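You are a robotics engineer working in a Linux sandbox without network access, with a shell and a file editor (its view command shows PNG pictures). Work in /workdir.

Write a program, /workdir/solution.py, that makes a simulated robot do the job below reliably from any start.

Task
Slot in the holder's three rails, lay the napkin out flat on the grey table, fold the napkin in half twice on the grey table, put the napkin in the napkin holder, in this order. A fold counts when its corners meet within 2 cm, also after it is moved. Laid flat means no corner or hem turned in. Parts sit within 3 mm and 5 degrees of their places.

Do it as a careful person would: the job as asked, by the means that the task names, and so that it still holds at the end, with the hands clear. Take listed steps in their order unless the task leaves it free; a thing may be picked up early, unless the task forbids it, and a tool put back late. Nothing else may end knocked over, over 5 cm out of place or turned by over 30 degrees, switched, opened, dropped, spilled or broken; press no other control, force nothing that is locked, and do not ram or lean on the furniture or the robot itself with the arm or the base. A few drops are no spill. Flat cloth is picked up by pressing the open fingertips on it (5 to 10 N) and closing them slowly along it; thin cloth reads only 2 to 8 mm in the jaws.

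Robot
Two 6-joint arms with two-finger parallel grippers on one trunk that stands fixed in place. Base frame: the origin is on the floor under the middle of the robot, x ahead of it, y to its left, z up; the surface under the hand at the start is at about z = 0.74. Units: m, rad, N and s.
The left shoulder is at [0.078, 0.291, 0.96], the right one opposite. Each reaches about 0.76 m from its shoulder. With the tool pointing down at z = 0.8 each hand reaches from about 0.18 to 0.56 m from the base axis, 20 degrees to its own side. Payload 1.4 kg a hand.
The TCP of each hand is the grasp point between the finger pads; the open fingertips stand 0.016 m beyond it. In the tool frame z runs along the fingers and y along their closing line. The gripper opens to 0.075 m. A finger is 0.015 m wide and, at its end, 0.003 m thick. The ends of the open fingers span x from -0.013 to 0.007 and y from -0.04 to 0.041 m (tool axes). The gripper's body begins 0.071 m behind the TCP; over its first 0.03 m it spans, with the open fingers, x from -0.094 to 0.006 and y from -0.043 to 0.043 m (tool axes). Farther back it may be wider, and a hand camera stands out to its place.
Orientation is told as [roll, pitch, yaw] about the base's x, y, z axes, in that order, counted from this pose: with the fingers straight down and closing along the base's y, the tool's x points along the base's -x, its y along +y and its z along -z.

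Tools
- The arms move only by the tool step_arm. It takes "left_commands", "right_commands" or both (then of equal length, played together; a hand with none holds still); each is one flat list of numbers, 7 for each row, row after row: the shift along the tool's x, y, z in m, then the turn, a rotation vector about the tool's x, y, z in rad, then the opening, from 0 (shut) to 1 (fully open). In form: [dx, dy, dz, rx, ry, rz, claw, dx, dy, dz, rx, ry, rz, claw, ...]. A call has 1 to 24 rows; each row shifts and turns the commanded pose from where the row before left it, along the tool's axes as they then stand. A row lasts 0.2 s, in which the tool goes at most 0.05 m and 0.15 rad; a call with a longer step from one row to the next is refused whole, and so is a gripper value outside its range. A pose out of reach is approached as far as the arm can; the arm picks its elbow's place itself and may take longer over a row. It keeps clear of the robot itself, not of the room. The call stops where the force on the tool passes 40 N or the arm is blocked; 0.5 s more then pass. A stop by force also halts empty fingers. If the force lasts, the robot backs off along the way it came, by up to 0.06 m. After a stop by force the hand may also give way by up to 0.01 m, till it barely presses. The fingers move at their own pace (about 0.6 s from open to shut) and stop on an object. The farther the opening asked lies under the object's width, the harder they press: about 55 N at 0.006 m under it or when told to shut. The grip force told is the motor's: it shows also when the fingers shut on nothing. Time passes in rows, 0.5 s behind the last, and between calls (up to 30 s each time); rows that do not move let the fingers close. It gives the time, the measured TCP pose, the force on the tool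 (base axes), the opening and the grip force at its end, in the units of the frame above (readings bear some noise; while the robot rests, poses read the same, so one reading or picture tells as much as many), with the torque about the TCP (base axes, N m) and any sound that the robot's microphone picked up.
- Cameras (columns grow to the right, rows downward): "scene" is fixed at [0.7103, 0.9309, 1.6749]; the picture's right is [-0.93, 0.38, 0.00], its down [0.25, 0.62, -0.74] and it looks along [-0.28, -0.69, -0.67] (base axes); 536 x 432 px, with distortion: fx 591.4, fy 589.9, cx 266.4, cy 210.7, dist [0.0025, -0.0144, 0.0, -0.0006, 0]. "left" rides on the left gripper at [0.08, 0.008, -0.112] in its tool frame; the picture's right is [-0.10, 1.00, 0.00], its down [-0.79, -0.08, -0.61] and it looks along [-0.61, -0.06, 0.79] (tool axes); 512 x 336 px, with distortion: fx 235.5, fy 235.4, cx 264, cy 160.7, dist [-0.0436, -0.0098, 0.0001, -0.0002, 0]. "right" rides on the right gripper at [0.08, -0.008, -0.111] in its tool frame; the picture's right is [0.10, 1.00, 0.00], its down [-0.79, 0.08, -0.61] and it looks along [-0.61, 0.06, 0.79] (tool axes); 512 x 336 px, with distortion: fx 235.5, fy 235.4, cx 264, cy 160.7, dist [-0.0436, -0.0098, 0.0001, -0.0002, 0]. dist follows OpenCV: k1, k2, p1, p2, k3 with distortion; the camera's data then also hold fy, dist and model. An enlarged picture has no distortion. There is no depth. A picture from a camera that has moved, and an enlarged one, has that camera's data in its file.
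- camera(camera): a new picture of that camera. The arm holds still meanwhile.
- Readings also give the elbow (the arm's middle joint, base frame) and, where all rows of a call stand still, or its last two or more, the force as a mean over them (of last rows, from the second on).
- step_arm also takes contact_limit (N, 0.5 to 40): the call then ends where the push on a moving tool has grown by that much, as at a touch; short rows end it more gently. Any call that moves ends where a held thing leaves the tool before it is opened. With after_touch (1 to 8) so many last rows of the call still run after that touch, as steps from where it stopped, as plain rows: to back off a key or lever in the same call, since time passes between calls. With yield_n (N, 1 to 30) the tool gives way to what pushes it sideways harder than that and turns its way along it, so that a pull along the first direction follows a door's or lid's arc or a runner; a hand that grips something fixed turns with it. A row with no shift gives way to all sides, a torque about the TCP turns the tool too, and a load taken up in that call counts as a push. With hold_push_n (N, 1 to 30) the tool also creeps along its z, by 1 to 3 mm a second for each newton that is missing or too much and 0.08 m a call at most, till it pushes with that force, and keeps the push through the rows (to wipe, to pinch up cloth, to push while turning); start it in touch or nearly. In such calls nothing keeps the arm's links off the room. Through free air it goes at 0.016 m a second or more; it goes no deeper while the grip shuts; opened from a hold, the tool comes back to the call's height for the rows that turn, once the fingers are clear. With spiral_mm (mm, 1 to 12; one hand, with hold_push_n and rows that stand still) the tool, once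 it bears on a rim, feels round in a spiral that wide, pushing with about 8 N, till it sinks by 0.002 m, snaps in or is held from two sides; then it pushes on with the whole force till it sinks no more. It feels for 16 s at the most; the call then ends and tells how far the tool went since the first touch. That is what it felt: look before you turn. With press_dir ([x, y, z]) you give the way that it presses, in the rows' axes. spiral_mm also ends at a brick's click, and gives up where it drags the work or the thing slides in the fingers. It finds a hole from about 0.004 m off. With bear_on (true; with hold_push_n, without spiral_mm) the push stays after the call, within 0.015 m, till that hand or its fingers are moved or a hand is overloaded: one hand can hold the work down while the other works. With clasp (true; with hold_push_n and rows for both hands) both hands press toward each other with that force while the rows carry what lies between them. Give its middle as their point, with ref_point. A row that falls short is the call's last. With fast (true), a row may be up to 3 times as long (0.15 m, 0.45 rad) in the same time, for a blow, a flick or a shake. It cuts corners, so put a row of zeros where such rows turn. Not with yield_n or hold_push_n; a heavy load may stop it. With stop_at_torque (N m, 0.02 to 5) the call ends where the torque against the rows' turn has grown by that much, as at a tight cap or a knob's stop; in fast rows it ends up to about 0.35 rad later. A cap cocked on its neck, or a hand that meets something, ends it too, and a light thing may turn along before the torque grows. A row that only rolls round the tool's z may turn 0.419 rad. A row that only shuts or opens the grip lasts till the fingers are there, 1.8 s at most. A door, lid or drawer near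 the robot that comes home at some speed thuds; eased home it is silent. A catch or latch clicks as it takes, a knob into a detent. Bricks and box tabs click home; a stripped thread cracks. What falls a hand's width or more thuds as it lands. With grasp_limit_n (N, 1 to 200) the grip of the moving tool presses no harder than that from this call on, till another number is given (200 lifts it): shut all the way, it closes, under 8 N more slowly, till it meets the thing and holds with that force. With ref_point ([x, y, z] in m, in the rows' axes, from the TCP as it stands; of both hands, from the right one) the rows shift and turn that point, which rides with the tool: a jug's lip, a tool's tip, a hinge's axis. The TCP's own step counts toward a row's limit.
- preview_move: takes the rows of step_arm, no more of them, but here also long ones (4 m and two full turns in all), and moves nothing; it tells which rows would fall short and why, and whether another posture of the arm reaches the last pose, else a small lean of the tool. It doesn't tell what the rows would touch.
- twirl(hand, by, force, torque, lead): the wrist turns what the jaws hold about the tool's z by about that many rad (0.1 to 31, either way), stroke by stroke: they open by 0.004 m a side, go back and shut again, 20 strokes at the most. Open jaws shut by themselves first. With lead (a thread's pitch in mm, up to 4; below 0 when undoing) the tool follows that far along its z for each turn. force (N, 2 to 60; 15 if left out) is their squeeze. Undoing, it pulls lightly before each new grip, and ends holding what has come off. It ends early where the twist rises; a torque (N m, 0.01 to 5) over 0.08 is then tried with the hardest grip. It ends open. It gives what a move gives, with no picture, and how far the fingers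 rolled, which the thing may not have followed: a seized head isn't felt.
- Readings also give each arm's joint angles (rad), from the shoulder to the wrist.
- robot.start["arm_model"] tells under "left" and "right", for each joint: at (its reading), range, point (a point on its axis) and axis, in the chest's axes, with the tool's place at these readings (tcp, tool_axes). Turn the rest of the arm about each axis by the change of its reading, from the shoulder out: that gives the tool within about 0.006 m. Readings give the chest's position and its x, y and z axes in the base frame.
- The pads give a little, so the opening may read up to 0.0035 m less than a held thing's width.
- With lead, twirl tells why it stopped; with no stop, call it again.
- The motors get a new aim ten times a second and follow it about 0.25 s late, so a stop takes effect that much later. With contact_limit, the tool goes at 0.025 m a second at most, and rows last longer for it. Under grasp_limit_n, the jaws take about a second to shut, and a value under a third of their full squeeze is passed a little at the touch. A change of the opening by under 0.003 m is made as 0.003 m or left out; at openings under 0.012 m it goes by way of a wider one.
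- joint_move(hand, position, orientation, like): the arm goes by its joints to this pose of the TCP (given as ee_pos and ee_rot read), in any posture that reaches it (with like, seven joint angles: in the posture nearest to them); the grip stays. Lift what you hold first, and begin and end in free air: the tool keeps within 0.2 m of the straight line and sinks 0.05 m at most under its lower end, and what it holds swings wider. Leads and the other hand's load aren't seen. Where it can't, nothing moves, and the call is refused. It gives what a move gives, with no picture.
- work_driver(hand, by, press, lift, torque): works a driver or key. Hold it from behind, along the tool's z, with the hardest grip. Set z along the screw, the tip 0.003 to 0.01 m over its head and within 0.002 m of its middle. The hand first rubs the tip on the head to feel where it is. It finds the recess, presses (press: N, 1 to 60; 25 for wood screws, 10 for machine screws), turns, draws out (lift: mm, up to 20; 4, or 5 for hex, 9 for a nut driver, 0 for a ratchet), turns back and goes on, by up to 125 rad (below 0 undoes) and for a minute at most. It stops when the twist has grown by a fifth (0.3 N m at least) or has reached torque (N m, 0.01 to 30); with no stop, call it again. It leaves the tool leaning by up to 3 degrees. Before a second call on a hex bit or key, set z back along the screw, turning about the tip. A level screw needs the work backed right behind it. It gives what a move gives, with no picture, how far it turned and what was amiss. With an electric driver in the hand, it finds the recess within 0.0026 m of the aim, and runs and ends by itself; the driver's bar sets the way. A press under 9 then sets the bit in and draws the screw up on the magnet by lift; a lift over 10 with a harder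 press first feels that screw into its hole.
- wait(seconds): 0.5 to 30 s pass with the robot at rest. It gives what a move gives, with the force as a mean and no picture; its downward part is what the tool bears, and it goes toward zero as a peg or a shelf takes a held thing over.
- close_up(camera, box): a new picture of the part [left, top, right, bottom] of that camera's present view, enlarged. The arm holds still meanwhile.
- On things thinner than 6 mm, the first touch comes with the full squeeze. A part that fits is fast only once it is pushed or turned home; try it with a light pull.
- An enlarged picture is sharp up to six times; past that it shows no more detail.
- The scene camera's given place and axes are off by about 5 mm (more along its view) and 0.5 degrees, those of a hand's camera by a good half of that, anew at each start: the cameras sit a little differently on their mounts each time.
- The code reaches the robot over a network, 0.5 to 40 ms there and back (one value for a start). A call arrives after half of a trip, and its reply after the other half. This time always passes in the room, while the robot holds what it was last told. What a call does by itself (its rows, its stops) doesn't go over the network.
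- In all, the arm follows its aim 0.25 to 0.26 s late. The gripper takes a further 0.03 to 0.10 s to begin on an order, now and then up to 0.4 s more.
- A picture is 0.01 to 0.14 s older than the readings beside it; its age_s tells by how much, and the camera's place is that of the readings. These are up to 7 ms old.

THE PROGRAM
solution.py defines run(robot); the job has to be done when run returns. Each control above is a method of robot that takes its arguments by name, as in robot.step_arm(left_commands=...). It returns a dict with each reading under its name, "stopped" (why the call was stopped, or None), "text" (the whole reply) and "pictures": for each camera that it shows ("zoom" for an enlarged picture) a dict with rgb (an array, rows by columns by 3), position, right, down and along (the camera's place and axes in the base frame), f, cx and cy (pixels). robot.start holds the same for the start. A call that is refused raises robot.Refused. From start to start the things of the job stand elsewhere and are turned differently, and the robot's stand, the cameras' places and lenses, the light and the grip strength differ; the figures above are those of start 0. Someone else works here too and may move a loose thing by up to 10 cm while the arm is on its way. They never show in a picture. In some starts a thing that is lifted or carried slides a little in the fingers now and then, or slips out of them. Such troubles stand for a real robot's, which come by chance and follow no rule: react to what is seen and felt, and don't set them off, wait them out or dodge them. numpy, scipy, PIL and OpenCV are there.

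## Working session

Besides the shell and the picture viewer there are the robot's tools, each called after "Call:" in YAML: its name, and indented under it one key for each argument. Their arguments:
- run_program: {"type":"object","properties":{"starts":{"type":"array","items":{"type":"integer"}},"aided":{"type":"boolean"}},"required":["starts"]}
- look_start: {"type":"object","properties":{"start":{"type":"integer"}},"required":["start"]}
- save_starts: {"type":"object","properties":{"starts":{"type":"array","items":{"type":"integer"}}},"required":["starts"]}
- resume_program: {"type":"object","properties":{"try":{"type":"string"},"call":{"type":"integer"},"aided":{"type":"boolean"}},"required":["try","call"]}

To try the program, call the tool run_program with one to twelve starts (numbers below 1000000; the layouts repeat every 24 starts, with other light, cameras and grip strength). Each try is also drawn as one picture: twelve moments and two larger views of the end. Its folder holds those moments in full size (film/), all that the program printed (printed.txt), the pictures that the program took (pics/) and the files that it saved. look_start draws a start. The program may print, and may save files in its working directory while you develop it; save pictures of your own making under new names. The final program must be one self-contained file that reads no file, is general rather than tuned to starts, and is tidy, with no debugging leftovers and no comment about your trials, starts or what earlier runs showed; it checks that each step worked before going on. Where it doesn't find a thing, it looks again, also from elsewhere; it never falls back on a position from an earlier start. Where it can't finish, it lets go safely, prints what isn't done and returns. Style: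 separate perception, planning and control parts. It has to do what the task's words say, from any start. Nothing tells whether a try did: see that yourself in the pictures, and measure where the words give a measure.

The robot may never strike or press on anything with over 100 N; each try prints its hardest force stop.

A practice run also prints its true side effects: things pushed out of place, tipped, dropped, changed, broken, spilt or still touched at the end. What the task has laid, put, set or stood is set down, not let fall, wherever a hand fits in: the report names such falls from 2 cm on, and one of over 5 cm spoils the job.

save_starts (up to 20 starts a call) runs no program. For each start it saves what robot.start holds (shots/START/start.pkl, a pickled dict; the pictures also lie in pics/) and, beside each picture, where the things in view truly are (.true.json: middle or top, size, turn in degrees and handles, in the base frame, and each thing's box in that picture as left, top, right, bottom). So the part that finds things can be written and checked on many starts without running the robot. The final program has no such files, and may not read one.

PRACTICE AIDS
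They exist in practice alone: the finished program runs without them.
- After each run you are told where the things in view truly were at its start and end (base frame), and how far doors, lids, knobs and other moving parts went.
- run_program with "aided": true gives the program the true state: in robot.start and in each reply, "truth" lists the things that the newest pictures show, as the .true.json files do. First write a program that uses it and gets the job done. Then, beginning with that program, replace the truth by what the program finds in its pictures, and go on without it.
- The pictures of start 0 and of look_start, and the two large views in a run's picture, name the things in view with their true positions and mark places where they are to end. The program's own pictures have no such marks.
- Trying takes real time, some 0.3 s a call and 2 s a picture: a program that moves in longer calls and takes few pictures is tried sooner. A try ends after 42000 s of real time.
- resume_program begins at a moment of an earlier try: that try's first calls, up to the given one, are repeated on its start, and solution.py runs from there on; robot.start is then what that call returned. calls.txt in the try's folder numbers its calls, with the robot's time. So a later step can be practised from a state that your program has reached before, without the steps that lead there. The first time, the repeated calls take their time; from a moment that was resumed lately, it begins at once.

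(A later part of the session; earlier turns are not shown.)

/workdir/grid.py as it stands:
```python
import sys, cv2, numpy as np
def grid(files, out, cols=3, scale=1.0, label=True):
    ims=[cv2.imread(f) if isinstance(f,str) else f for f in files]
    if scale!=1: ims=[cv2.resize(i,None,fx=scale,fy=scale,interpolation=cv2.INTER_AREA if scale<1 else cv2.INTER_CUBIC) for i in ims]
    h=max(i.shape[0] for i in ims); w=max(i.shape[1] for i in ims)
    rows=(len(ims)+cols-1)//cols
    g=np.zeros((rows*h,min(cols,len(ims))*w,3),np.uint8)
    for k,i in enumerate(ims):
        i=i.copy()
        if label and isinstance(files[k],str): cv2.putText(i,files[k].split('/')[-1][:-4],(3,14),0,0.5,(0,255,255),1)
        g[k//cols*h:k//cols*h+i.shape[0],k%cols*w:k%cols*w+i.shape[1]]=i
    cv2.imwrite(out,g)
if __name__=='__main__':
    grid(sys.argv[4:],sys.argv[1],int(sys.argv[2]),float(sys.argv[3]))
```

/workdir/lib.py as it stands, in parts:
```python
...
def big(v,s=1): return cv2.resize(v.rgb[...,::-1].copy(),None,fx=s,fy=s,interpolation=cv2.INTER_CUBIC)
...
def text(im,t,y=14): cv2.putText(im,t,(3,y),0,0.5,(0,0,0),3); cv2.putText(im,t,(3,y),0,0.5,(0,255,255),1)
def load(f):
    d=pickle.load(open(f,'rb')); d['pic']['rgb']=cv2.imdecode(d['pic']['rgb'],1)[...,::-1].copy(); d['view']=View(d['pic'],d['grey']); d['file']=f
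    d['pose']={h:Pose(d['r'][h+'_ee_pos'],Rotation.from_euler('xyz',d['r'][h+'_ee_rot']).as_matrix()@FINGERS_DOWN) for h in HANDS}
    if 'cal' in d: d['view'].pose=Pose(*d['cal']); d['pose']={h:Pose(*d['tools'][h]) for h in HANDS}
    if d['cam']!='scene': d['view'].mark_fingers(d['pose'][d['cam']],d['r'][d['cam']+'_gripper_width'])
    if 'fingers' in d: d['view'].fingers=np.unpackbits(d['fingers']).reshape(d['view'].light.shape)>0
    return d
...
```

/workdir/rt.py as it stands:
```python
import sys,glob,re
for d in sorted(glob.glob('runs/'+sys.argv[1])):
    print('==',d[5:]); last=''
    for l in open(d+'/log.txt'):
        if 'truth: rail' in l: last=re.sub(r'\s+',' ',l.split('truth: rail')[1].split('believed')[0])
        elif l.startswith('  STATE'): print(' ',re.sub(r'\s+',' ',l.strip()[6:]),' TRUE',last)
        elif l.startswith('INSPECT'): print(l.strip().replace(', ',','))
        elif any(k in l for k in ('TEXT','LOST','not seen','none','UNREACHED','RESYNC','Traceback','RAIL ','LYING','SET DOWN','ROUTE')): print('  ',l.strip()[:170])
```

Call:
run_program:
  starts: [58,63,69,72,79,89,83,85]
  aided: true

```text
start 58: the program ran to its end; ended at 263 s after 173 calls; force stops 0; side effects: none; picture: runs/026_start58/film.png
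truly, at the start (base frame, m): rhinestone rail middle [0.191, 0.121, 0.752], turned -86.0 degrees; rhinestone rail middle [0.231, 0.157, 0.752], turned -89.0 degrees; rhinestone rail middle [0.271, 0.048, 0.752], turned -91.0 degrees; napkin middle [0.432, -0.236, 0.757], its own corners [[0.458, -0.187, 0.741], [0.526, -0.209, 0.751], [0.45, -0.307, 0.751], [0.31, -0.251, 0.741]], 33% lying open; grey table top [0.495, -0.12, 0.74], turned -90.0 degrees; napkin holder top [0.44, 0.155, 0.748], turned -90.0 degrees; napkin holder middle [0.44, 0.155, 0.766], turned -90.0 degrees; little drawer middle [0.399, 0.365, 0.755], turned -90.0 degrees; little drawer middle [0.244, 0.405, 0.755], turned -90.0 degrees
truly, at the end (base frame, m): rhinestone rail middle [0.439, 0.042, 0.76], turned 0.0 degrees; rhinestone rail middle [0.437, 0.271, 0.76], turned 0.0 degrees; rhinestone rail middle [0.554, 0.156, 0.76], turned -89.0 degrees; napkin middle [0.432, -0.236, 0.757], its own corners [[0.458, -0.187, 0.741], [0.526, -0.209, 0.751], [0.45, -0.307, 0.751], [0.31, -0.251, 0.741]], 33% lying open; grey table top [0.495, -0.12, 0.74], turned -90.0 degrees; napkin holder top [0.439, 0.156, 0.748], turned -90.0 degrees; little drawer middle [0.244, 0.405, 0.755], turned -90.0 degrees; little drawer middle [0.399, 0.365, 0.755], turned -90.0 degrees; little drawer middle [0.244, 0.53, 0.755], turned -90.0 degrees; chest top middle [0.405, 0.508, 0.755], turned -90.0 degrees; red tape gun middle [0.349, -0.626, 0.769], turned 10.0 degrees; chest base middle [0.395, 0.68, 0.812], turned -90.0 degrees; napkin holder middle [0.439, 0.156, 0.766], turned -90.0 degrees; chest leaflet middle [0.643, 0.53, 0.873], turned -90.0 degrees; pearl cap middle [0.255, 0.78, 0.753], turned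 -90.0 degrees; pearl cap middle [0.205, 0.78, 0.753], turned -90.0 degrees
truly, parts that move: brown carton left wall turns from 90 (shut) to 0 (open) degrees: 2 at the start, 2 to 2 on the way, 2 at the end

start 63: the program ran to its end; ended at 282 s after 173 calls; force stops 0; side effects: none; picture: runs/026_start63/film.png
truly, at the start (base frame, m): rhinestone rail middle [0.294, 0.213, 0.752], turned 87.0 degrees; rhinestone rail middle [0.337, 0.145, 0.752], turned -87.0 degrees; rhinestone rail middle [0.392, 0.243, 0.752], turned -90.0 degrees; napkin middle [0.465, -0.202, 0.759], its own corners [[0.488, -0.161, 0.741], [0.555, -0.208, 0.741], [0.455, -0.322, 0.741], [0.35, -0.16, 0.741]], 30% lying open; grey table top [0.595, -0.12, 0.74], turned -90.0 degrees; napkin holder top [0.54, 0.155, 0.748], turned -90.0 degrees; napkin holder middle [0.54, 0.155, 0.766], turned -90.0 degrees; little drawer middle [0.344, 0.405, 0.755], turned -90.0 degrees; little drawer middle [0.499, 0.365, 0.755], turned -90.0 degrees
truly, at the end (base frame, m): rhinestone rail middle [0.538, 0.041, 0.76], turned -180.0 degrees; rhinestone rail middle [0.538, 0.271, 0.76], turned 0.0 degrees; rhinestone rail middle [0.654, 0.155, 0.76], turned -90.0 degrees; napkin middle [0.465, -0.202, 0.759], its own corners [[0.488, -0.161, 0.741], [0.555, -0.208, 0.741], [0.455, -0.322, 0.741], [0.35, -0.16, 0.741]], 30% lying open; grey table top [0.595, -0.12, 0.74], turned -90.0 degrees; napkin holder top [0.539, 0.156, 0.748], turned -90.0 degrees; little drawer middle [0.344, 0.405, 0.755], turned -90.0 degrees; little drawer middle [0.344, 0.53, 0.755], turned -90.0 degrees; little drawer middle [0.5, 0.365, 0.755], turned -90.0 degrees; chest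 top middle [0.505, 0.508, 0.755], turned -90.0 degrees; red tape gun middle [0.449, -0.626, 0.769], turned 10.0 degrees; chest base middle [0.495, 0.68, 0.812], turned -90.0 degrees; napkin holder middle [0.539, 0.156, 0.766], turned -90.0 degrees
truly, parts that move: brown carton left bottom flap turns from 90 (shut) to 0 (open) degrees: 0 at the start, 0 to 0 on the way, 0 at the end

start 69: the program did not end by itself; ended at 640 s after 378 calls; force stops 0; side effects: none; picture: runs/026_start69/film.png
truly, at the start (base frame, m): rhinestone rail middle [0.302, 0.084, 0.752], turned 91.0 degrees; rhinestone rail middle [0.333, 0.155, 0.752], turned -90.0 degrees; rhinestone rail middle [0.378, 0.103, 0.752], turned 93.0 degrees; napkin middle [0.406, -0.195, 0.757], its own corners [[0.448, -0.163, 0.741], [0.479, -0.184, 0.766], [0.408, -0.353, 0.741], [0.323, -0.108, 0.741]], 34% lying open; grey table top [0.595, -0.12, 0.74], turned -90.0 degrees; napkin holder top [0.54, 0.155, 0.748], turned -90.0 degrees; little drawer middle [0.344, 0.405, 0.755], turned -90.0 degrees; little drawer middle [0.344, 0.53, 0.755], turned -90.0 degrees; chest top middle [0.505, 0.508, 0.755], turned -90.0 degrees; little drawer middle [0.499, 0.365, 0.755], turned -90.0 degrees; chest base middle [0.495, 0.68, 0.812], turned -90.0 degrees; pearl cap middle [0.305, 0.78, 0.753], turned -90.0 degrees; pearl cap middle [0.355, 0.78, 0.753], turned -90.0 degrees; grooved post middle [0.425, 0.805, 0.807], turned -90.0 degrees; napkin holder middle [0.54, 0.155, 0.766], turned -90.0 degrees; pearl cap middle [0.305, 0.83, 0.753], turned -90.0 degrees
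truly, at the end (base frame, m): rhinestone rail middle [0.302, 0.084, 0.752], turned 91.0 degrees; rhinestone rail middle [0.333, 0.155, 0.752], turned -90.0 degrees; rhinestone rail middle [0.657, 0.159, 0.774], turned 91.0 degrees; napkin middle [0.406, -0.195, 0.757], its own corners [[0.448, -0.163, 0.741], [0.479, -0.184, 0.766], [0.408, -0.353, 0.741], [0.323, -0.108, 0.741]], 34% lying open; grey table top [0.595, -0.12, 0.74], turned -90.0 degrees; napkin holder top [0.546, 0.156, 0.748], turned -89.0 degrees; napkin holder middle [0.546, 0.156, 0.766], turned -89.0 degrees; little drawer middle [0.499, 0.365, 0.755], turned -90.0 degrees; red tape gun middle [0.449, -0.626, 0.769], turned 10.0 degrees; little drawer middle [0.344, 0.405, 0.755], turned -90.0 degrees; chest leaflet middle [0.744, 0.53, 0.873], turned -90.0 degrees
Traceback (most recent call last):
  File "solution.py", line 1992, in run
    try: f.fit_all(); log('RAIL done')
         ~~~~~~~~~^^
  File "solution.py", line 1785, in fit_all
    elif self.pick(rail, RAIL_GRIP, RAIL_HALF):
         ~~~~~~~~~^^^^^^^^^^^^^^^^^^^^^^^^^^^^
  File "solution.py", line 1878, in pick
    if plan is None or not self.grasp(arm, *plan, half):
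                           ~~~~~~~~~~^^^^^^^^^^^^^^^^^^
  File "solution.py", line 1859, in grasp
    self.bench.travel({arm: backed_off(rail @ grip, 0.08)}, 3 * half[1] + 0.01)
    ~~~~~~~~~~~~~~~~~^^^^^^^^^^^^^^^^^^^^^^^^^^^^^^^^^^^^^^^^^^^^^^^^^^^^^^^^^^
  File "solution.py", line 1509, in travel
    self.rig.move(*([rise] if rise else []), *swings, speed=0.04)
    ~~~~~~~~~~~~~^^^^^^^^^^^^^^^^^^^^^^^^^^^^^^^^^^^^^^^^^^^^^^^^
  File "solution.py", line 1375, in move
    done = self.play(tracks, **options)
  File "solution.py", line 1444, in play
    trace(self, chunks)  #DEV
    ~~~~~^^^^^^^^^^^^^^
  File "solution.py", line 48, in trace
    watch()  #DEV
    ~~~~~^^
  File "solution.py", line 56, in watch
    if '/runs/' in os.getcwd() and time.time() - DEV['t0'] > DEV['limit']: raise KeyboardInterrupt('watchdog')  #DEV
                                                                           ^^^^^^^^^^^^^^^^^^^^^^^^^^^^^^^^^^^
KeyboardInterrupt: watchdog

start 72: the program ran to its end; ended at 215 s after 147 calls; force stops 0; side effects: none; picture: runs/026_start72/film.png
truly, at the start (base frame, m): rhinestone rail middle [0.286, 0.281, 0.752], turned -99.0 degrees; rhinestone rail middle [0.338, 0.253, 0.752], turned 87.0 degrees; rhinestone rail middle [0.372, 0.257, 0.752], turned -89.0 degrees; napkin middle [0.458, -0.135, 0.755], its own corners [[0.472, -0.083, 0.741], [0.554, -0.101, 0.756], [0.523, -0.224, 0.741], [0.333, -0.131, 0.741]], 37% lying open; grey table top [0.595, -0.02, 0.74], turned -90.0 degrees; napkin holder top [0.54, 0.255, 0.748], turned -90.0 degrees; napkin holder middle [0.54, 0.255, 0.766], turned -90.0 degrees; little drawer middle [0.344, 0.505, 0.755], turned -90.0 degrees; little drawer middle [0.499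, 0.465, 0.755], turned -90.0 degrees
truly, at the end (base frame, m): rhinestone rail middle [0.539, 0.142, 0.76], turned -179.0 degrees; rhinestone rail middle [0.537, 0.371, 0.76], turned -179.0 degrees; rhinestone rail middle [0.654, 0.258, 0.76], turned -89.0 degrees; napkin middle [0.458, -0.135, 0.755], its own corners [[0.472, -0.083, 0.741], [0.554, -0.101, 0.756], [0.523, -0.224, 0.741], [0.333, -0.131, 0.741]], 37% lying open; grey table top [0.595, -0.02, 0.74], turned -90.0 degrees; napkin holder top [0.539, 0.256, 0.748], turned -89.0 degrees; little drawer middle [0.344, 0.505, 0.755], turned -90.0 degrees; red tape gun middle [0.449, -0.526, 0.769], turned 10.0 degrees; little drawer middle [0.499, 0.465, 0.755], turned -90.0 degrees; little drawer middle [0.344, 0.63, 0.755], turned -90.0 degrees; chest top middle [0.505, 0.608, 0.755], turned -90.0 degrees; napkin holder middle [0.539, 0.256, 0.766], turned -89.0 degrees; brown carton left bottom flap middle [0.358, -0.715, 0.748], turned to 0.0 degrees (shut 90.0, open 0.0); brown carton front bottom flap middle [0.354, -0.74, 0.742], turned to 0.0 degrees (shut 90.0, open 0.0); brown carton left wall middle [0.445, -0.715, 0.748], turned to 2.0 degrees (shut 90.0, open 0.0); brown carton middle [0.445, -0.74, 0.742], turned -90.0 degrees
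truly, parts that move: brown carton left top flap turns from 90 (shut) to 0 (open) degrees: 0 at the start, 0 to 0 on the way, 0 at the end; brown carton left bottom flap turns from 90 (shut) to 0 (open) degrees: 0 at the start, 0 to 0 on the way, 0 at the end; brown carton front bottom flap turns from 90 (shut) to 0 (open) degrees: 0 at the start, 0 to 0 on the way, 0 at the end; brown carton left wall turns from 90 (shut) to 0 (open) degrees: 2 at the start, 2 to 2 on the way, 2 at the end

start 79: the program ran to its end; ended at 210 s after 138 calls; force stops 0; side effects: none; picture: runs/026_start79/film.png
truly, at the start (base frame, m): rhinestone rail middle [0.203, 0.166, 0.752], turned -91.0 degrees; rhinestone rail middle [0.236, 0.188, 0.752], turned -92.0 degrees; rhinestone rail middle [0.274, 0.16, 0.752], turned -93.0 degrees; napkin middle [0.356, -0.144, 0.757], its own corners [[0.411, -0.12, 0.741], [0.461, -0.184, 0.754], [0.333, -0.252, 0.746], [0.279, -0.039, 0.741]], 34% lying open; grey table top [0.495, -0.07, 0.74], turned -90.0 degrees; napkin holder top [0.44, 0.205, 0.748], turned -90.0 degrees; napkin holder middle [0.44, 0.205, 0.766], turned -90.0 degrees; little drawer middle [0.399, 0.415, 0.755], turned -90.0 degrees; little drawer middle [0.244, 0.455, 0.755], turned -90.0 degrees
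truly, at the end (base frame, m): rhinestone rail middle [0.44, 0.09, 0.76], turned 0.0 degrees; rhinestone rail middle [0.44, 0.32, 0.76], turned 0.0 degrees; rhinestone rail middle [0.555, 0.205, 0.76], turned -90.0 degrees; napkin middle [0.356, -0.144, 0.757], its own corners [[0.411, -0.12, 0.741], [0.461, -0.184, 0.754], [0.333, -0.252, 0.746], [0.279, -0.039, 0.741]], 34% lying open; grey table top [0.495, -0.07, 0.74], turned -90.0 degrees; napkin holder top [0.44, 0.205, 0.748], turned -90.0 degrees; little drawer middle [0.244, 0.455, 0.755], turned -90.0 degrees; little drawer middle [0.399, 0.415, 0.755], turned -90.0 degrees; red tape gun middle [0.349, -0.576, 0.769], turned 10.0 degrees; little drawer middle [0.244, 0.58, 0.755], turned -90.0 degrees; chest top middle [0.405, 0.558, 0.755], turned -90.0 degrees; napkin holder middle [0.44, 0.205, 0.766], turned -90.0 degrees; chest base middle [0.395, 0.73, 0.812], turned -90.0 degrees; chest leaflet middle [0.644, 0.58, 0.873], turned -90.0 degrees; brown carton left bottom flap middle [0.258, -0.765, 0.748], turned to 0.0 degrees (shut 90.0, open 0.0); brown carton left wall middle [0.345, -0.765, 0.748], turned to 2.0 degrees (shut 90.0, open 0.0)
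truly, parts that move: brown carton left bottom flap turns from 90 (shut) to 0 (open) degrees: 0 at the start, 0 to 0 on the way, 0 at the end; brown carton left wall turns from 90 (shut) to 0 (open) degrees: 2 at the start, 2 to 2 on the way, 2 at the end; brown carton left top flap turns from 90 (shut) to 0 (open) degrees: 0 at the start, 0 to 0 on the way, 0 at the end

start 89: the program ran to its end; ended at 198 s after 135 calls; force stops 0; side effects: none; picture: runs/026_start89/film.png
truly, at the start (base frame, m): rhinestone rail middle [0.241, 0.255, 0.752], turned -90.0 degrees; rhinestone rail middle [0.327, 0.306, 0.752], turned -88.0 degrees; rhinestone rail middle [0.209, 0.189, 0.752], turned -92.0 degrees; napkin middle [0.368, -0.181, 0.756], its own corners [[0.387, -0.126, 0.741], [0.464, -0.155, 0.742], [0.461, -0.287, 0.741], [0.244, -0.162, 0.741]], 35% lying open; grey table top [0.545, -0.02, 0.74], turned -90.0 degrees; napkin holder top [0.49, 0.255, 0.748], turned -90.0 degrees; napkin holder middle [0.49, 0.255, 0.766], turned -90.0 degrees; little drawer middle [0.449, 0.465, 0.755], turned -90.0 degrees; little drawer middle [0.294, 0.505, 0.755], turned -90.0 degrees; chest top middle [0.455, 0.608, 0.755], turned -90.0 degrees; little drawer middle [0.294, 0.63, 0.755], turned -90.0 degrees
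truly, at the end (base frame, m): rhinestone rail middle [0.489, 0.37, 0.76], turned 0.0 degrees; rhinestone rail middle [0.605, 0.256, 0.76], turned -90.0 degrees; rhinestone rail middle [0.489, 0.141, 0.76], turned 0.0 degrees; napkin middle [0.368, -0.181, 0.756], its own corners [[0.387, -0.126, 0.741], [0.464, -0.155, 0.742], [0.461, -0.287, 0.741], [0.244, -0.162, 0.741]], 35% lying open; grey table top [0.545, -0.02, 0.74], turned -90.0 degrees; napkin holder top [0.49, 0.255, 0.748], turned -90.0 degrees; little drawer middle [0.294, 0.505, 0.755], turned -90.0 degrees; red tape gun middle [0.399, -0.526, 0.769], turned 10.0 degrees; little drawer middle [0.449, 0.465, 0.755], turned -90.0 degrees; little drawer middle [0.294, 0.63, 0.755], turned -90.0 degrees; chest top middle [0.455, 0.608, 0.755], turned -90.0 degrees; napkin holder middle [0.49, 0.255, 0.766], turned -90.0 degrees; brown carton left bottom flap middle [0.308, -0.715, 0.748], turned to 0.0 degrees (shut 90.0, open 0.0); brown carton left wall middle [0.395, -0.715, 0.748], turned to 2.0 degrees (shut 90.0, open 0.0); brown carton front bottom flap middle [0.304, -0.74, 0.742], turned to 0.0 degrees (shut 90.0, open 0.0); brown carton middle [0.395, -0.74, 0.742], turned -90.0 degrees
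truly, parts that move: brown carton left bottom flap turns from 90 (shut) to 0 (open) degrees: 0 at the start, 0 to 0 on the way, 0 at the end; brown carton left wall turns from 90 (shut) to 0 (open) degrees: 2 at the start, 2 to 2 on the way, 2 at the end; brown carton front bottom flap turns from 90 (shut) to 0 (open) degrees: 0 at the start, 0 to 0 on the way, 0 at the end; brown carton left top flap turns from 90 (shut) to 0 (open) degrees: 0 at the start, 0 to 0 on the way, 0 at the end

start 83: the program did not end by itself; ended at 635 s after 356 calls; force stops 0; side effects: nh right is still touched; picture: runs/026_start83/film.png
truly, at the start (base frame, m): rhinestone rail middle [0.286, 0.272, 0.752], turned -87.0 degrees; rhinestone rail middle [0.337, 0.311, 0.752], turned -88.0 degrees; rhinestone rail middle [0.38, 0.295, 0.752], turned -88.0 degrees; napkin middle [0.44, -0.113, 0.756], its own corners [[0.479, -0.082, 0.741], [0.528, -0.141, 0.742], [0.477, -0.198, 0.742], [0.338, -0.049, 0.741]], 27% lying open; grey table top [0.595, -0.02, 0.74], turned -90.0 degrees; napkin holder top [0.54, 0.255, 0.748], turned -90.0 degrees; little drawer middle [0.344, 0.505, 0.755], turned -90.0 degrees; little drawer middle [0.344, 0.63, 0.755], turned -90.0 degrees; little drawer middle [0.499, 0.465, 0.755], turned -90.0 degrees; chest top middle [0.505, 0.608, 0.755], turned -90.0 degrees
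truly, at the end (base frame, m): rhinestone rail middle [0.531, 0.35, 0.76], turned -10.0 degrees; rhinestone rail middle [0.721, 0.189, 0.746], turned 48.0 degrees; rhinestone rail middle [0.632, 0.223, 0.807], turned 83.0 degrees; napkin middle [0.44, -0.113, 0.756], its own corners [[0.479, -0.082, 0.741], [0.528, -0.141, 0.742], [0.477, -0.198, 0.742], [0.338, -0.049, 0.741]], 27% lying open; grey table top [0.595, -0.02, 0.74], turned -90.0 degrees; napkin holder top [0.513, 0.237, 0.748], turned -100.0 degrees; napkin holder middle [0.513, 0.237, 0.766], turned -100.0 degrees; little drawer middle [0.499, 0.465, 0.755], turned -90.0 degrees; red tape gun middle [0.449, -0.526, 0.769], turned 10.0 degrees; chest leaflet middle [0.743, 0.63, 0.873], turned -90.0 degrees; little drawer middle [0.344, 0.505, 0.755], turned -90.0 degrees; brown carton left bottom flap middle [0.358, -0.715, 0.748], turned to 0.0 degrees (shut 90.0, open 0.0); brown carton front bottom flap middle [0.354, -0.74, 0.742], turned to 0.0 degrees (shut 90.0, open 0.0); brown carton left wall middle [0.445, -0.715, 0.748], turned to 2.0 degrees (shut 90.0, open 0.0); brown carton middle [0.445, -0.74, 0.742], turned -90.0 degrees; brown carton left top flap middle [0.533, -0.715, 0.748], turned to 0.0 degrees (shut 90.0, open 0.0)
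truly, parts that move: brown carton left bottom flap turns from 90 (shut) to 0 (open) degrees: 0 at the start, 0 to 0 on the way, 0 at the end; brown carton front bottom flap turns from 90 (shut) to 0 (open) degrees: 0 at the start, 0 to 0 on the way, 0 at the end; brown carton left wall turns from 90 (shut) to 0 (open) degrees: 2 at the start, 2 to 2 on the way, 2 at the end; brown carton left top flap turns from 90 (shut) to 0 (open) degrees: 0 at the start, 0 to 0 on the way, 0 at the end
Traceback (most recent call last):
  File "solution.py", line 1992, in run
    try: f.fit_all(); log('RAIL done')
         ~~~~~~~~~^^
  File "solution.py", line 1789, in fit_all
    self.insert(empty[0])
    ~~~~~~~~~~~^^^^^^^^^^
  File "solution.py", line 1961, in insert
    rig.move(way(roll, self.PITCH, -0.005, 0.0, -0.003, -0.003), {arm: Way(push=-UP)},
    ~~~~~~~~^^^^^^^^^^^^^^^^^^^^^^^^^^^^^^^^^^^^^^^^^^^^^^^^^^^^^^^^^^^^^^^^^^^^^^^^^^
  File "solution.py", line 1375, in move
    done = self.play(tracks, **options)
  File "solution.py", line 1444, in play
    trace(self, chunks)  #DEV
    ~~~~~^^^^^^^^^^^^^^
  File "solution.py", line 48, in trace
    watch()  #DEV
    ~~~~~^^
  File "solution.py", line 56, in watch
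    if '/runs/' in os.getcwd() and time.time() - DEV['t0'] > DEV['limit']: raise KeyboardInterrupt('watchdog')  #DEV
                                                                           ^^^^^^^^^^^^^^^^^^^^^^^^^^^^^^^^^^^
KeyboardInterrupt: watchdog

start 85: the program ran to its end; ended at 200 s after 137 calls; force stops 0; side effects: none; picture: runs/026_start85/film.png
truly, at the start (base frame, m): rhinestone rail middle [0.24, 0.177, 0.752], turned -90.0 degrees; rhinestone rail middle [0.28, 0.152, 0.752], turned -97.0 degrees; rhinestone rail middle [0.328, 0.134, 0.752], turned -90.0 degrees; napkin middle [0.487, -0.246, 0.756], its own corners [[0.535, -0.216, 0.741], [0.566, -0.258, 0.759], [0.491, -0.382, 0.741], [0.373, -0.174, 0.741]], 33% lying open; grey table top [0.545, -0.12, 0.74], turned -90.0 degrees; napkin holder top [0.49, 0.155, 0.748], turned -90.0 degrees; napkin holder middle [0.49, 0.155, 0.766], turned -90.0 degrees; little drawer middle [0.294, 0.405, 0.755], turned -90.0 degrees; little drawer middle [0.449, 0.365, 0.755], turned -90.0 degrees
truly, at the end (base frame, m): rhinestone rail middle [0.49, 0.041, 0.76], turned 0.0 degrees; rhinestone rail middle [0.489, 0.271, 0.76], turned 0.0 degrees; rhinestone rail middle [0.604, 0.156, 0.76], turned -90.0 degrees; napkin middle [0.487, -0.246, 0.756], its own corners [[0.535, -0.216, 0.741], [0.566, -0.258, 0.759], [0.491, -0.382, 0.741], [0.373, -0.174, 0.741]], 33% lying open; grey table top [0.545, -0.12, 0.74], turned -90.0 degrees; napkin holder top [0.49, 0.155, 0.748], turned -90.0 degrees; little drawer middle [0.294, 0.405, 0.755], turned -90.0 degrees; little drawer middle [0.294, 0.53, 0.755], turned -90.0 degrees; little drawer middle [0.449,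 0.365, 0.755], turned -90.0 degrees; chest top middle [0.455, 0.508, 0.755], turned -90.0 degrees; red tape gun middle [0.399, -0.626, 0.769], turned 10.0 degrees; chest base middle [0.445, 0.68, 0.812], turned -90.0 degrees; napkin holder middle [0.49, 0.155, 0.766], turned -90.0 degrees; chest leaflet middle [0.694, 0.53, 0.873], turned -90.0 degrees; brown carton left bottom flap middle [0.308, -0.815, 0.748], turned to 0.0 degrees (shut 90.0, open 0.0)
truly, parts that move: brown carton left bottom flap turns from 90 (shut) to 0 (open) degrees: 0 at the start, 0 to 0 on the way, 0 at the end
```

```bash
cd /workdir; python rt.py '026_start69' | cut -c1-200 | head -30; python rt.py '026_start83' | cut -c1-200 | head -36
```

```text
== 026_start69
INSPECT [[nan,nan],[nan,nan],[nan,nan]] [[nan,nan],[nan,nan],[nan,nan]] seated 0 TRUE [[-238,-71,12,0],[-207,0,12,0],[-162,-52,12,0]]
INSPECT [[nan,nan],[nan,nan],[nan,nan]] [[nan,nan],[nan,nan],[nan,nan]] seated 0 TRUE [[-238,-71,12,0],[-207,0,12,0],[-88,-56,21,32]]
   LYING [([0.125, -0.095], -90, 0.61), ([0.786, 0.508], -88, 0.6), ([0.299, 0.071], -92, 0.57)]
   SET DOWN [0.3748 0.045  0.752 ] 1.5707963267948966
INSPECT [[nan,nan],[nan,nan],[nan,nan]] [[nan,nan],[nan,nan],[nan,nan]] seated 0 TRUE [[-238,-71,12,0],[-207,0,12,0],[-170,-105,12,0]]
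  far 0 [ 4.3 -2.4 31.9] [-23.9 7.6 4.6] [10.7, -3.2, -1.0] 0.0109  TRUE  [117. 2. 51.] yaw 93.0 tilt 25 [0.761, 0.821] 
  far 0.024 [ 2.1 4. 14.3] [-24.8 -0.7 -0.6] [9.4, -3.6, -0.1] 0.0109  TRUE  [111. 1. 35.] yaw 90.0 tilt 25 [0.761, 0.789] 
INSPECT [[0.4,0.9],[nan,nan],[nan,nan]] [[nan,nan],[nan,nan],[nan,nan]] seated 0 TRUE [[-238,-72,12,0],[-207,-1,12,0],[111,1,34,28]]
   LYING [([0.113, -0.179], -93, 0.58), ([0.298, 0.07], -92, 0.58), ([0.686, 0.214], -90, 0.57), ([0.226, 0.097], -132, 0.57)]
   SET DOWN [0.3892 0.045  0.752 ] 1.5707963267948966
INSPECT [[nan,nan],[nan,nan],[nan,nan]] [[nan,nan],[nan,nan],[nan,nan]] seated 0 TRUE [[-247,-67,12,0],[-215,4,12,0],[-170,-100,12,0]]
  far 0 [ 4.2 -1.4 28.9] [-24.9 7.3 4.8] [9.6, -3.5, -0.6] 0.0109  TRUE  [118. 1. 50.] yaw 94.0 tilt 26 [0.761, 0.819] 
  far 0.024 [-7.3 4.1 12.9] [-25.1 -0.3 -0.9] [13.2, -4.1, 0.0] 0.0109  TRUE  [111. 1. 35.] yaw 91.0 tilt 25 [0.761, 0.788] 
INSPECT [[6.6,6.0],[nan,nan],[nan,nan]] [[nan,6.8],[nan,nan],[nan,nan]] seated 0 TRUE [[-247,-67,12,0],[-215,4,12,0],[111,0,33,59]]
   LYING [([0.673, 0.126], -92, 0.77), ([0.3, 0.068], -92, 0.62), ([0.668, 0.136], -90, 0.62), ([0.695, 0.312], -98, 0.58), ([0.122, -0.092], -90, 0.58), ([0.785, 0.514], -8
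   SET DOWN [0.3838 0.045  0.752 ] 1.5707963267948966
INSPECT [[nan,nan],[nan,nan],[nan,nan]] [[nan,nan],[nan,nan],[nan,nan]] seated 0 TRUE [[-247,-67,12,0],[-215,4,12,0],[-172,-102,12,0]]
   TEXT stopped in row 5 (left hand): the held thing left the tool; the commanded pose is now the measured one
   LOST 0.0
INSPECT [[nan,nan],[nan,nan],[nan,nan]] [[nan,nan],[nan,nan],[nan,nan]] seated 0 TRUE [[-247,-67,12,0],[-215,4,12,0],[-168,-102,12,0]]
  far 0 [ 4.3 -1.5 30.1] [-24.7 7.5 5.1] [12.6, -4.1, -0.5] 0.0109  TRUE  [118. 2. 51.] yaw 95.0 tilt 26 [0.761, 0.82] 
  far 0.024 [-7.7 3.8 13. ] [-24.8 -0.3 -0.8] [12.6, -4.5, 1.5] 0.0109  TRUE  [111. 0. 35.] yaw 91.0 tilt 25 [0.761, 0.789] 
INSPECT [[6.6,5.9],[nan,nan],[nan,nan]] [[nan,5.8],[nan,nan],[nan,nan]] seated 0 TRUE [[-247,-68,12,0],[-215,3,12,0],[111,0,33,56]]
   LYING [([0.671, 0.138], -90, 0.83), ([0.669, 0.138], -90, 0.64), ([0.305, 0.068], -90, 0.62), ([0.697, 0.314], -98, 0.6), ([0.125, -0.09], -90, 0.58)]
   SET DOWN [0.3832 0.045  0.752 ] 1.5707963267948966
INSPECT [[nan,nan],[nan,nan],[nan,nan]] [[nan,nan],[nan,nan],[nan,nan]] seated 0 TRUE [[-246,-68,12,0],[-214,3,12,0],[-172,-104,12,0]]
  far 0 [ 4. -2.4 30.4] [-25.2 7.7 4.8] [11.2, -3.1, -0.7] 0.0109  TRUE  [118. 1. 50.] yaw 95.0 tilt 26 [0.761, 0.819] 
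   hold not seen w 0.0109 holder far agree 42 [-1.9  1.7 -0.  -2.4 -0.3  6.9]
  far 0.024 [-0.1 3.9 14.2] [-24.8 0. -0.8] [11.2, -2.9, 1.0] 0.0109  TRUE  [112. 1. 35.] yaw 91.0 tilt 25 [0.761, 0.789] 
== 026_start83
INSPECT [[nan,nan],[nan,nan],[nan,nan]] [[nan,nan],[nan,nan],[nan,nan]] seated 0 TRUE [[-254,17,12,0],[-203,56,12,0],[-160,40,12,0]]
  far 0 [-5.9 2.2 25. ] [-18.6 8.6 4.4] [11.7, -4.0, -0.9] 0.0112  TRUE  [114. -7. 46.] yaw -87.0 tilt 20 [0.755, 0.816] 
   hold not seen w 0.0112 holder far agree 48 [ 0.2  2.   1.  -5.9  3.3 14.9]
  far 0.024 [ 0.8 2.9 13.7] [-20.2 -0.7 -0.3] [11.9, -1.2, 0.7] 0.0112  TRUE  [111. 1. 35.] yaw -90.0 tilt 20 [0.761, 0.79] 
INSPECT [[nan,-0.7],[nan,nan],[nan,nan]] [[-0.2,-1.1],[nan,nan],[nan,nan]] seated 0 TRUE [[-254,16,12,0],[-203,55,12,0],[115,1,20,0]]
   LYING [([0.24, -0.074], -90, 0.66), ([0.662, 0.252], -88, 0.66), ([0.253, 0.272], -110, 0.6), ([0.202, -0.08], -90, 0.58), ([0.694, 0.422], -98, 0.55)]
   TEXT stopped in row 5 (left hand): the held thing left the tool; the commanded pose is now the measured one
   LOST 0.0
INSPECT [[nan,nan],[nan,nan],[nan,nan]] [[-9.1,nan],[nan,nan],[nan,nan]] seated 0 TRUE [[-254,15,12,0],[-203,54,12,0],[118,4,35,8]]
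   LYING [([0.673, 0.247], -96, 0.71), ([0.688, 0.245], -98, 0.7), ([0.69, 0.253], -99, 0.7), ([0.679, 0.252], -99, 0.69), ([0.681, 0.256], -98, 0.69), ([0.239, -0.09], -90,
   SET DOWN [0.3039 0.03   0.752 ] 1.5707963267948966
INSPECT [[nan,nan],[nan,nan],[nan,nan]] [[nan,nan],[nan,nan],[nan,nan]] seated 0 TRUE [[-252,15,12,0],[-201,54,12,0],[-251,-224,12,0]]
  far 0 [-5.7 7.3 22.4] [-17.7 9. 4.3] [9.3, -4.2, 0.4] 0.0112  TRUE  [108. -8. 43.] yaw 93.0 tilt 20 [0.751, 0.816] 
  far 0.024 [-6.3 19. 7.6] [-17.1 1.1 -3.5] [11.4, -2.4, 0.7] 0.0112  TRUE  [94. -8. 33.] yaw 85.0 tilt 18 [0.748, 0.798] 
   SET DOWN [0.3909 0.09   0.752 ] 1.5707963267948966
INSPECT [[nan,nan],[nan,nan],[nan,nan]] [[nan,nan],[nan,nan],[nan,nan]] seated 0 TRUE [[-252,14,12,0],[-162,-161,12,0],[-251,-225,12,0]]
  far 0 [ 0.9 -1.5 29.8] [-19.7 8. 4. ] [12.0, -2.5, -0.3] 0.0112  TRUE  [117. 2. 51.] yaw 93.0 tilt 21 [0.761, 0.821] 
  far 0.024 [ 1. 2.9 13.1] [-20.1 -0.3 -0.4] [12.7, -1.4, 0.3] 0.0112  TRUE  [112. 2. 34.] yaw 90.0 tilt 20 [0.761, 0.788] 
INSPECT [[nan,-0.5],[nan,nan],[nan,nan]] [[-0.5,-1.3],[nan,nan],[nan,nan]] seated 0 TRUE [[-252,14,12,0],[115,2,20,0],[-251,-225,12,0]]
   LYING [([0.289, 0.034], -93, 0.8), ([0.661, 0.254], -88, 0.69), ([0.239, -0.066], -90, 0.66), ([0.752, 0.364], -140, 0.6), ([0.252, 0.269], -111, 0.59), ([0.757, 0.327], 
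   SET DOWN [0.3468 0.09   0.752 ] 1.5707963267948966
INSPECT [[nan,nan],[nan,nan],[nan,nan]] [[nan,nan],[nan,nan],[nan,nan]] seated 0 TRUE [[-252,13,12,0],[-205,-160,12,0],[-251,-226,12,0]]
  far 0 [ 2.3 -1.7 29.2] [-19.8 7.8 4.3] [13.7, -2.5, 0.9] 0.0112  TRUE  [117. 2. 51.] yaw 93.0 tilt 21 [0.761, 0.82] 
   hold not seen w 0.0112 holder far agree 42 [ 0.7  2.6  1.4 -7.   4.  16.1]
  far 0.024 [-0.1 2.9 12.4] [-20.2 -0.3 -0.5] [12.7, -1.5, 0.7] 0.0112  TRUE  [112. 1. 34.] yaw 90.0 tilt 20 [0.761, 0.788] 
INSPECT [[0.1,0.2],[nan,nan],[nan,nan]] [[0.4,-0.1],[nan,nan],[nan,nan]] seated 1 TRUE [[-252,13,12,0],[115,1,20,0],[-251,-226,12,0]]
   hold not seen w 0.0112 holder left agree 111 [-1.6  2.  -2.5  1.   4.1  6.1]
  left 0 [ 3.8 1. 35.4] [12.1 8.2 -3.8] [-2.4, -3.9, 2.8] 0.0112  TRUE  [ -3. 112. 54.] yaw -3.0 tilt 15 [0.765, 0.823] 
   hold not seen w 0.0112 holder left agree 103 [-0.8  2.4 -0.6  3.6 -2.2  4.8]
  left 0.024 [ 1. -1.8 13.2] [12.2 -0.7 -0.1] [-8.9, -5.0, 3.6] 0.0112  TRUE  [ -1. 117. 33.] yaw 0.0 tilt 12 [0.759, 0.788] 
  left 0.011 [1. 1.4 1.5] [ 1.4 -0.5 -0. ] [7.5, 1.7, 8.4] 0.0112  TRUE  [ -1. 117. 33.] yaw 0.0 tilt 12 [0.759, 0.788] 
INSPECT [[0.3,0.4],[-0.5,-0.2],[nan,nan]] [[1.6,1.7],[-0.6,-0.4],[nan,nan]] seated 2 TRUE [[-1,115,20,0],[115,1,20,0],[-251,-226,12,0]]
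   LYING [([0.289, 0.035], -93, 0.77), ([0.292, -0.003], -92, 0.74), ([0.29, -0.085], -92, 0.68), ([0.239, -0.073], -90, 0.66), ([0.618, 0.451], -123, 0.62), ([0.645, 0.449]
INSPECT [[nan,0.4],[-0.3,-0.1],[nan,nan]] [[1.5,1.6],[-0.7,-0.2],[nan,nan]] seated 1 TRUE [[-1,115,20,0],[115,1,20,0],[-251,-226,12,0]]
   LYING [([0.288, 0.033], -93, 0.75), ([0.661, 0.253], -88, 0.68), ([0.238, -0.089], -90, 0.66), ([0.645, 0.446], -126, 0.61), ([0.619, 0.45], -123, 0.61), ([0.751, 0.357],
```

```bash
cd /workdir && grep -nE "pic |hold |truth|STATE|INSPECT" runs/026_start83/log.txt | sed -n 13,75p | cut -c1-175 | grep -vE "rails$|examine$|aim$"
```

```text
47:  pic 12 left cal
54:  pic 13 left inspect
58:  pic 14 left inspect
61:INSPECT [[nan, nan], [nan, nan], [nan, nan]] [[nan, nan], [nan, nan], [nan, nan]] seated 0 TRUE [[-254, 17, 12, 0], [-203, 56, 12, 0], [-160, 40, 12, 0]]
82:  pic 19 left over
83:  hold [-0.6  0.3 -0. ] w 0.0112 holder far agree 0 [0. 0. 0. 0. 0. 0.]
84:    truth: rail [119. -15.  88.] yaw -90.0 tilt 20 [0.8, 0.856] believed [120.6  -2.5  94.6] 90.6 holder [0.54  0.255] 0
89:  pic 20 left over
90:  hold [-0.6  0.3 -0.1] w 0.0112 holder far agree 48 [ 1.5  2.3  1.3 -3.8  5.5  6.9]
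91:    truth: rail [118.  -6.  73.] yaw -89.0 tilt 21 [0.786, 0.839] believed [117.5  -5.5  74.7] 90.2 holder [0.54  0.255] 0
95:  pic 21 left one end
96:  hold [-0.9  0.3 -0. ] w 0.0112 holder far agree 38 [ 1.   3.3  0.9 -2.5  2.5 12.7]
97:    truth: rail [114.  -7.  46.] yaw -87.0 tilt 20 [0.755, 0.816] believed [113.4  -7.2  45. ] 92.7 holder [0.54  0.256] 0
98:  STATE far 0 [-5.9  2.2 25. ] [-18.6   8.6   4.4] [11.7, -4.0, -0.9] 0.0112
101:  pic 22 left wedged
102:  hold not seen w 0.0112 holder far agree 48 [ 0.2  2.   1.  -5.9  3.3 14.9]
103:    truth: rail [111.   1.  35.] yaw -90.0 tilt 20 [0.761, 0.79] believed [112.1   0.8  33.7] 89.8 holder [0.54  0.256] 0
104:  STATE far 0.024 [ 0.8  2.9 13.7] [-20.2  -0.7  -0.3] [11.9, -1.2, 0.7] 0.0112
108:  pic 23 left inspect
112:  pic 24 left inspect
115:INSPECT [[nan, -0.7], [nan, nan], [nan, nan]] [[-0.2, -1.1], [nan, nan], [nan, nan]] seated 0 TRUE [[-254, 16, 12, 0], [-203, 55, 12, 0], [115, 1, 20, 0]]
140:  pic 29 left inspect
144:  pic 30 left inspect
147:INSPECT [[nan, nan], [nan, nan], [nan, nan]] [[-9.1, nan], [nan, nan], [nan, nan]] seated 0 TRUE [[-254, 15, 12, 0], [-203, 54, 12, 0], [118, 4, 35, 8]]
173:  pic 35 left inspect
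177:  pic 36 left inspect
180:INSPECT [[nan, nan], [nan, nan], [nan, nan]] [[nan, nan], [nan, nan], [nan, nan]] seated 0 TRUE [[-252, 15, 12, 0], [-201, 54, 12, 0], [-251, -224, 12, 0]]
203:  pic 41 left over
204:  hold [-0.6  0.3  0.1] w 0.0112 holder far agree 77 [ 1.7  5.   1.4 -2.4  8.9  4.6]
205:    truth: rail [117.  -5.  86.] yaw 90.0 tilt 21 [0.798, 0.854] believed [115.9  -2.4  91.5] 90.9 holder [0.538 0.257] 0
210:  pic 42 left over
211:  hold [-0.6  0.3  0.1] w 0.0112 holder far agree 63 [ 1.6  3.4  2.3 -4.6  6.5  5.6]
212:    truth: rail [122.  -5.  74.] yaw 90.0 tilt 21 [0.786, 0.842] believed [121.   -2.2  77.4] 90.3 holder [0.538 0.257] 0
218:  pic 43 left one end
219:  hold [-0.6  0.4  0.1] w 0.0112 holder far agree 49 [ 1.4  3.9  0.8 -3.   3.6 13.1]
220:    truth: rail [108.  -8.  43.] yaw 93.0 tilt 20 [0.751, 0.816] believed [108.1  -6.9  43.7] 92.5 holder [0.538 0.258] 0
221:  STATE far 0 [-5.7  7.3 22.4] [-17.7   9.    4.3] [9.3, -4.2, 0.4] 0.0112
224:  pic 44 left wedged
225:  hold [-1.8  0.4  0.1] w 0.0112 holder far agree 60 [ 1.3  3.2  0.9 -4.7  2.9 18. ]
226:    truth: rail [94. -8. 33.] yaw 85.0 tilt 18 [0.748, 0.798] believed [96.  -6.3 27.6] 86.4 holder [0.538 0.258] 0
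227:  STATE far 0.024 [-6.3 19.   7.6] [-17.1   1.1  -3.5] [11.4, -2.4, 0.7] 0.0112
235:  pic 45 left inspect
239:  pic 46 left inspect
242:INSPECT [[nan, nan], [nan, nan], [nan, nan]] [[nan, nan], [nan, nan], [nan, nan]] seated 0 TRUE [[-252, 14, 12, 0], [-162, -161, 12, 0], [-251, -225, 12, 0]]
```

```bash
cd /workdir && cat > t15.py <<'EOF'
from lib import *
ims=[]
for r,n in (('026_start83',23),('026_start83',24),('026_start83',19),('026_start83',22)):
    d=load(f'runs/{r}/rec/{n:03d}.pkl'); im=big(d['view'],1.6); text(im,f'{r} {n}'); ims.append(im)
grid(ims,'view/a.png',2)
EOF
python t15.py; grep -B7 -A1 "pic 43 left" runs/026_start83/log.txt | cut -c1-160;  for s in 58 63 72 79 85 89; do python rt.py 026_start$s | grep -E "INSPECT|not seen|LOST|SET" | cut -c1-110 | tail -n +2; done
```

```text
  hold [-0.6  0.3  0.1] w 0.0112 holder far agree 63 [ 1.6  3.4  2.3 -4.6  6.5  5.6]
    truth: rail [122.  -5.  74.] yaw 90.0 tilt 21 [0.786, 0.842] believed [121.   -2.2  77.4] 90.3 holder [0.538 0.257] 0
    t=228.8 real=517 l n=1 tip=[660.7 317.  798.1] miss=[4.1 2.2 5.7] rot=[-0.3 -0.9  0.7] lag=[  5. -23. -10. -11.   4.  12.] F=[11.9, -0.2, -1.9] w=0.0112 gf=
    t=229.9 real=520 l n=1 tip=[664.1 321.6 804.6] miss=[ 0.7 -2.4 -0.8] rot=[-0.1 -0.  -0.1] lag=[ -4.  22. -19.  12. -13.  17.] F=[-9.8, -0.2, -1.0] w=0.0112 
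    t=230.6 real=522 l n=1 tip=[663.8 320.5 805.9] miss=[ 1.  -1.2 -2.1] rot=[-0.  -0.1 -0.2] lag=[ 10.  28. -22.   8. -13.  15.] F=[-2.6, 0.2, 0.4] w=0.0112 gf
    t=231.3 real=524 l n=1 tip=[668.4 319.2 804. ] miss=[-3.7  0.  -0.2] rot=[0.  0.5 0.1] lag=[ 10.  10.  13. -20. -11. -13.] F=[-10.3, 0.6, -0.5] w=0.0112 gf=
    t=234.0 real=535 l n=11 tip=[652.  314.8 773.8] miss=[ 6.7 12.5  8. ] rot=[ 1.6 -1.8  1.3] lag=[-31. -26.  25.  17.  79.  28.] F=[9.3, -4.2, 0.4] w=0.0112 g
  pic 43 left one end
  hold [-0.6  0.4  0.1] w 0.0112 holder far agree 49 [ 1.4  3.9  0.8 -3.   3.6 13.1]
   hold not seen w 0.0112 holder far agree 38 [ 1.3 -3.  -0.3 -2.9 -0.5 15.9]
INSPECT [[-1.6,-0.8],[nan,nan],[nan,nan]] [[0.8,1.3],[nan,nan],[nan,nan]] seated 1 TRUE [[-248,-35,12,0],[-208
   hold not seen w 0.0109 holder left agree 113 [-1.7  3.2 -4.1  4.3 10.1  9.1]
   hold not seen w 0.0109 holder left agree 107 [-0.2  3.1 -2.6  8.3  0.1  5.2]
INSPECT [[-1.6,-0.6],[-0.8,-0.2],[nan,nan]] [[1.7,2.1],[-1.2,-0.6],[nan,nan]] seated 2 TRUE [[-248,-35,12,0],[
   hold not seen w 0.0112 holder right agree 64 [-5.9 -8.8 -0.7 -1.3 -9.1 -9.1]
   SET DOWN [0.32  0.    0.752] 3.141592653589793
INSPECT [[-1.6,-0.6],[-0.5,-0.3],[nan,nan]] [[-1.0,-1.6],[0.1,0.0],[nan,nan]] seated 2 TRUE [[-110,-159,12,0],
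INSPECT [[-1.8,-1.1],[-0.7,-0.6],[0.3,0.5]] [[1.5,2.3],[-1.6,-0.8],[-2.9,-2.4]] seated 3 TRUE [[0,-114,20,0],[
INSPECT [[nan,nan],[nan,nan],[nan,nan]] [[nan,nan],[nan,nan],[nan,nan]] seated 0 TRUE [[-246,58,12,0],[-203,-1
   SET DOWN [0.364 0.    0.752] 3.141592653589793
INSPECT [[nan,nan],[nan,nan],[nan,nan]] [[nan,nan],[nan,nan],[nan,nan]] seated 0 TRUE [[-246,58,12,0],[-203,-1
INSPECT [[-0.4,0.1],[nan,nan],[nan,nan]] [[-0.2,-0.3],[nan,nan],[nan,nan]] seated 1 TRUE [[-246,58,12,0],[-203
   hold not seen w 0.0109 holder left agree 115 [-0.4  3.8 -3.9  0.6 10.4  7.8]
   hold not seen w 0.0109 holder left agree 110 [ 0.8  4.4 -2.6  6.5  1.9  7.3]
INSPECT [[-0.3,0.3],[-0.5,-0.2],[nan,nan]] [[0.2,0.2],[-0.6,-0.4],[nan,nan]] seated 2 TRUE [[-246,57,12,0],[-2
   hold not seen w 0.0109 holder right agree 17 [ -5.2  -0.9   1.1   2.5  -5.2 -14.9]
INSPECT [[-0.8,-0.4],[-0.4,0.3],[0.4,0.5]] [[-0.0,0.4],[-0.6,-0.4],[-0.8,-0.6]] seated 3 TRUE [[-1,-115,20,0],
   hold not seen w 0.011 holder far agree 44 [-1.9 -0.9 -0.  -5.7  1.8 20.5]
INSPECT [[-0.3,-0.2],[nan,nan],[nan,nan]] [[-0.3,-0.8],[nan,nan],[nan,nan]] seated 1 TRUE [[-253,29,12,0],[-20
   hold not seen w 0.011 holder left agree 116 [-1.1  3.2 -3.2  3.3  6.1 10. ]
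INSPECT [[-0.3,-0.3],[-0.5,0.3],[nan,nan]] [[1.4,1.7],[-1.0,-0.0],[nan,nan]] seated 2 TRUE [[-253,29,12,0],[0,
   hold not seen w 0.011 holder right agree 80 [-4.3 -6.2 -1.6  1.9  0.  -8.5]
INSPECT [[-0.6,-0.8],[-0.5,0.3],[-0.5,-0.1]] [[1.5,1.7],[-1.2,-0.5],[-1.5,-1.0]] seated 3 TRUE [[-2,-114,20,0]
   hold not seen w 0.0111 holder far agree 53 [-3.2  7.6 -0.3  2.2  0.1  7.9]
INSPECT [[-1.7,-1.4],[nan,nan],[nan,nan]] [[-1.2,-2.5],[nan,nan],[nan,nan]] seated 1 TRUE [[-237,-39,12,0],[-2
INSPECT [[-0.8,-1.0],[0.1,-0.1],[nan,nan]] [[0.5,-0.0],[-0.5,-0.3],[nan,nan]] seated 2 TRUE [[-237,-39,12,0],[
   hold not seen w 0.0111 holder right agree 80 [  0.5  -2.1   0.5   9.    7.4 -10.2]
INSPECT [[-1.7,-1.7],[0.2,0.3],[1.0,1.0]] [[0.6,-0.4],[-0.8,-0.7],[-1.3,-1.1]] seated 3 TRUE [[0,-115,20,0],[0
   hold not seen w 0.011 holder far agree 50 [-0.8  1.9  1.4 -4.   2.6  3. ]
INSPECT [[-0.9,-0.4],[nan,nan],[nan,nan]] [[-0.7,-1.8],[nan,nan],[nan,nan]] seated 1 TRUE [[-250,22,12,0],[-21
INSPECT [[-0.4,-0.2],[-0.8,-0.6],[nan,nan]] [[-1.1,-1.6],[-1.1,-0.8],[nan,nan]] seated 2 TRUE [[-250,22,12,0],
INSPECT [[-1.4,-1.0],[-1.0,-0.6],[-0.2,-0.5]] [[-1.3,-2.2],[-0.5,-0.6],[0.0,-0.3]] seated 3 TRUE [[0,-114,20,0
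   hold not seen w 0.0109 holder far agree 66 [ 0.5 -0.6  2.3 -8.5  2.9 12.6]
INSPECT [[-0.0,0.1],[nan,nan],[nan,nan]] [[-0.5,-0.9],[nan,nan],[nan,nan]] seated 1 TRUE [[-249,0,12,0],[115,1
   hold not seen w 0.0109 holder left agree 116 [-1.5  2.3 -2.5 -0.1  7.8  5.4]
INSPECT [[0.0,-0.0],[0.1,0.5],[nan,nan]] [[0.3,0.2],[-0.4,-0.4],[nan,nan]] seated 2 TRUE [[-1,115,20,0],[115,1
   hold not seen w 0.0109 holder right agree 64 [-0.6 -3.3 -0.2 -0.4 -0.  -5.3]
INSPECT [[-0.6,-0.6],[-0.1,0.6],[0.5,0.1]] [[1.5,1.5],[-0.7,-0.3],[-1.1,-0.6]] seated 3 TRUE [[-1,115,20,0],[1
```

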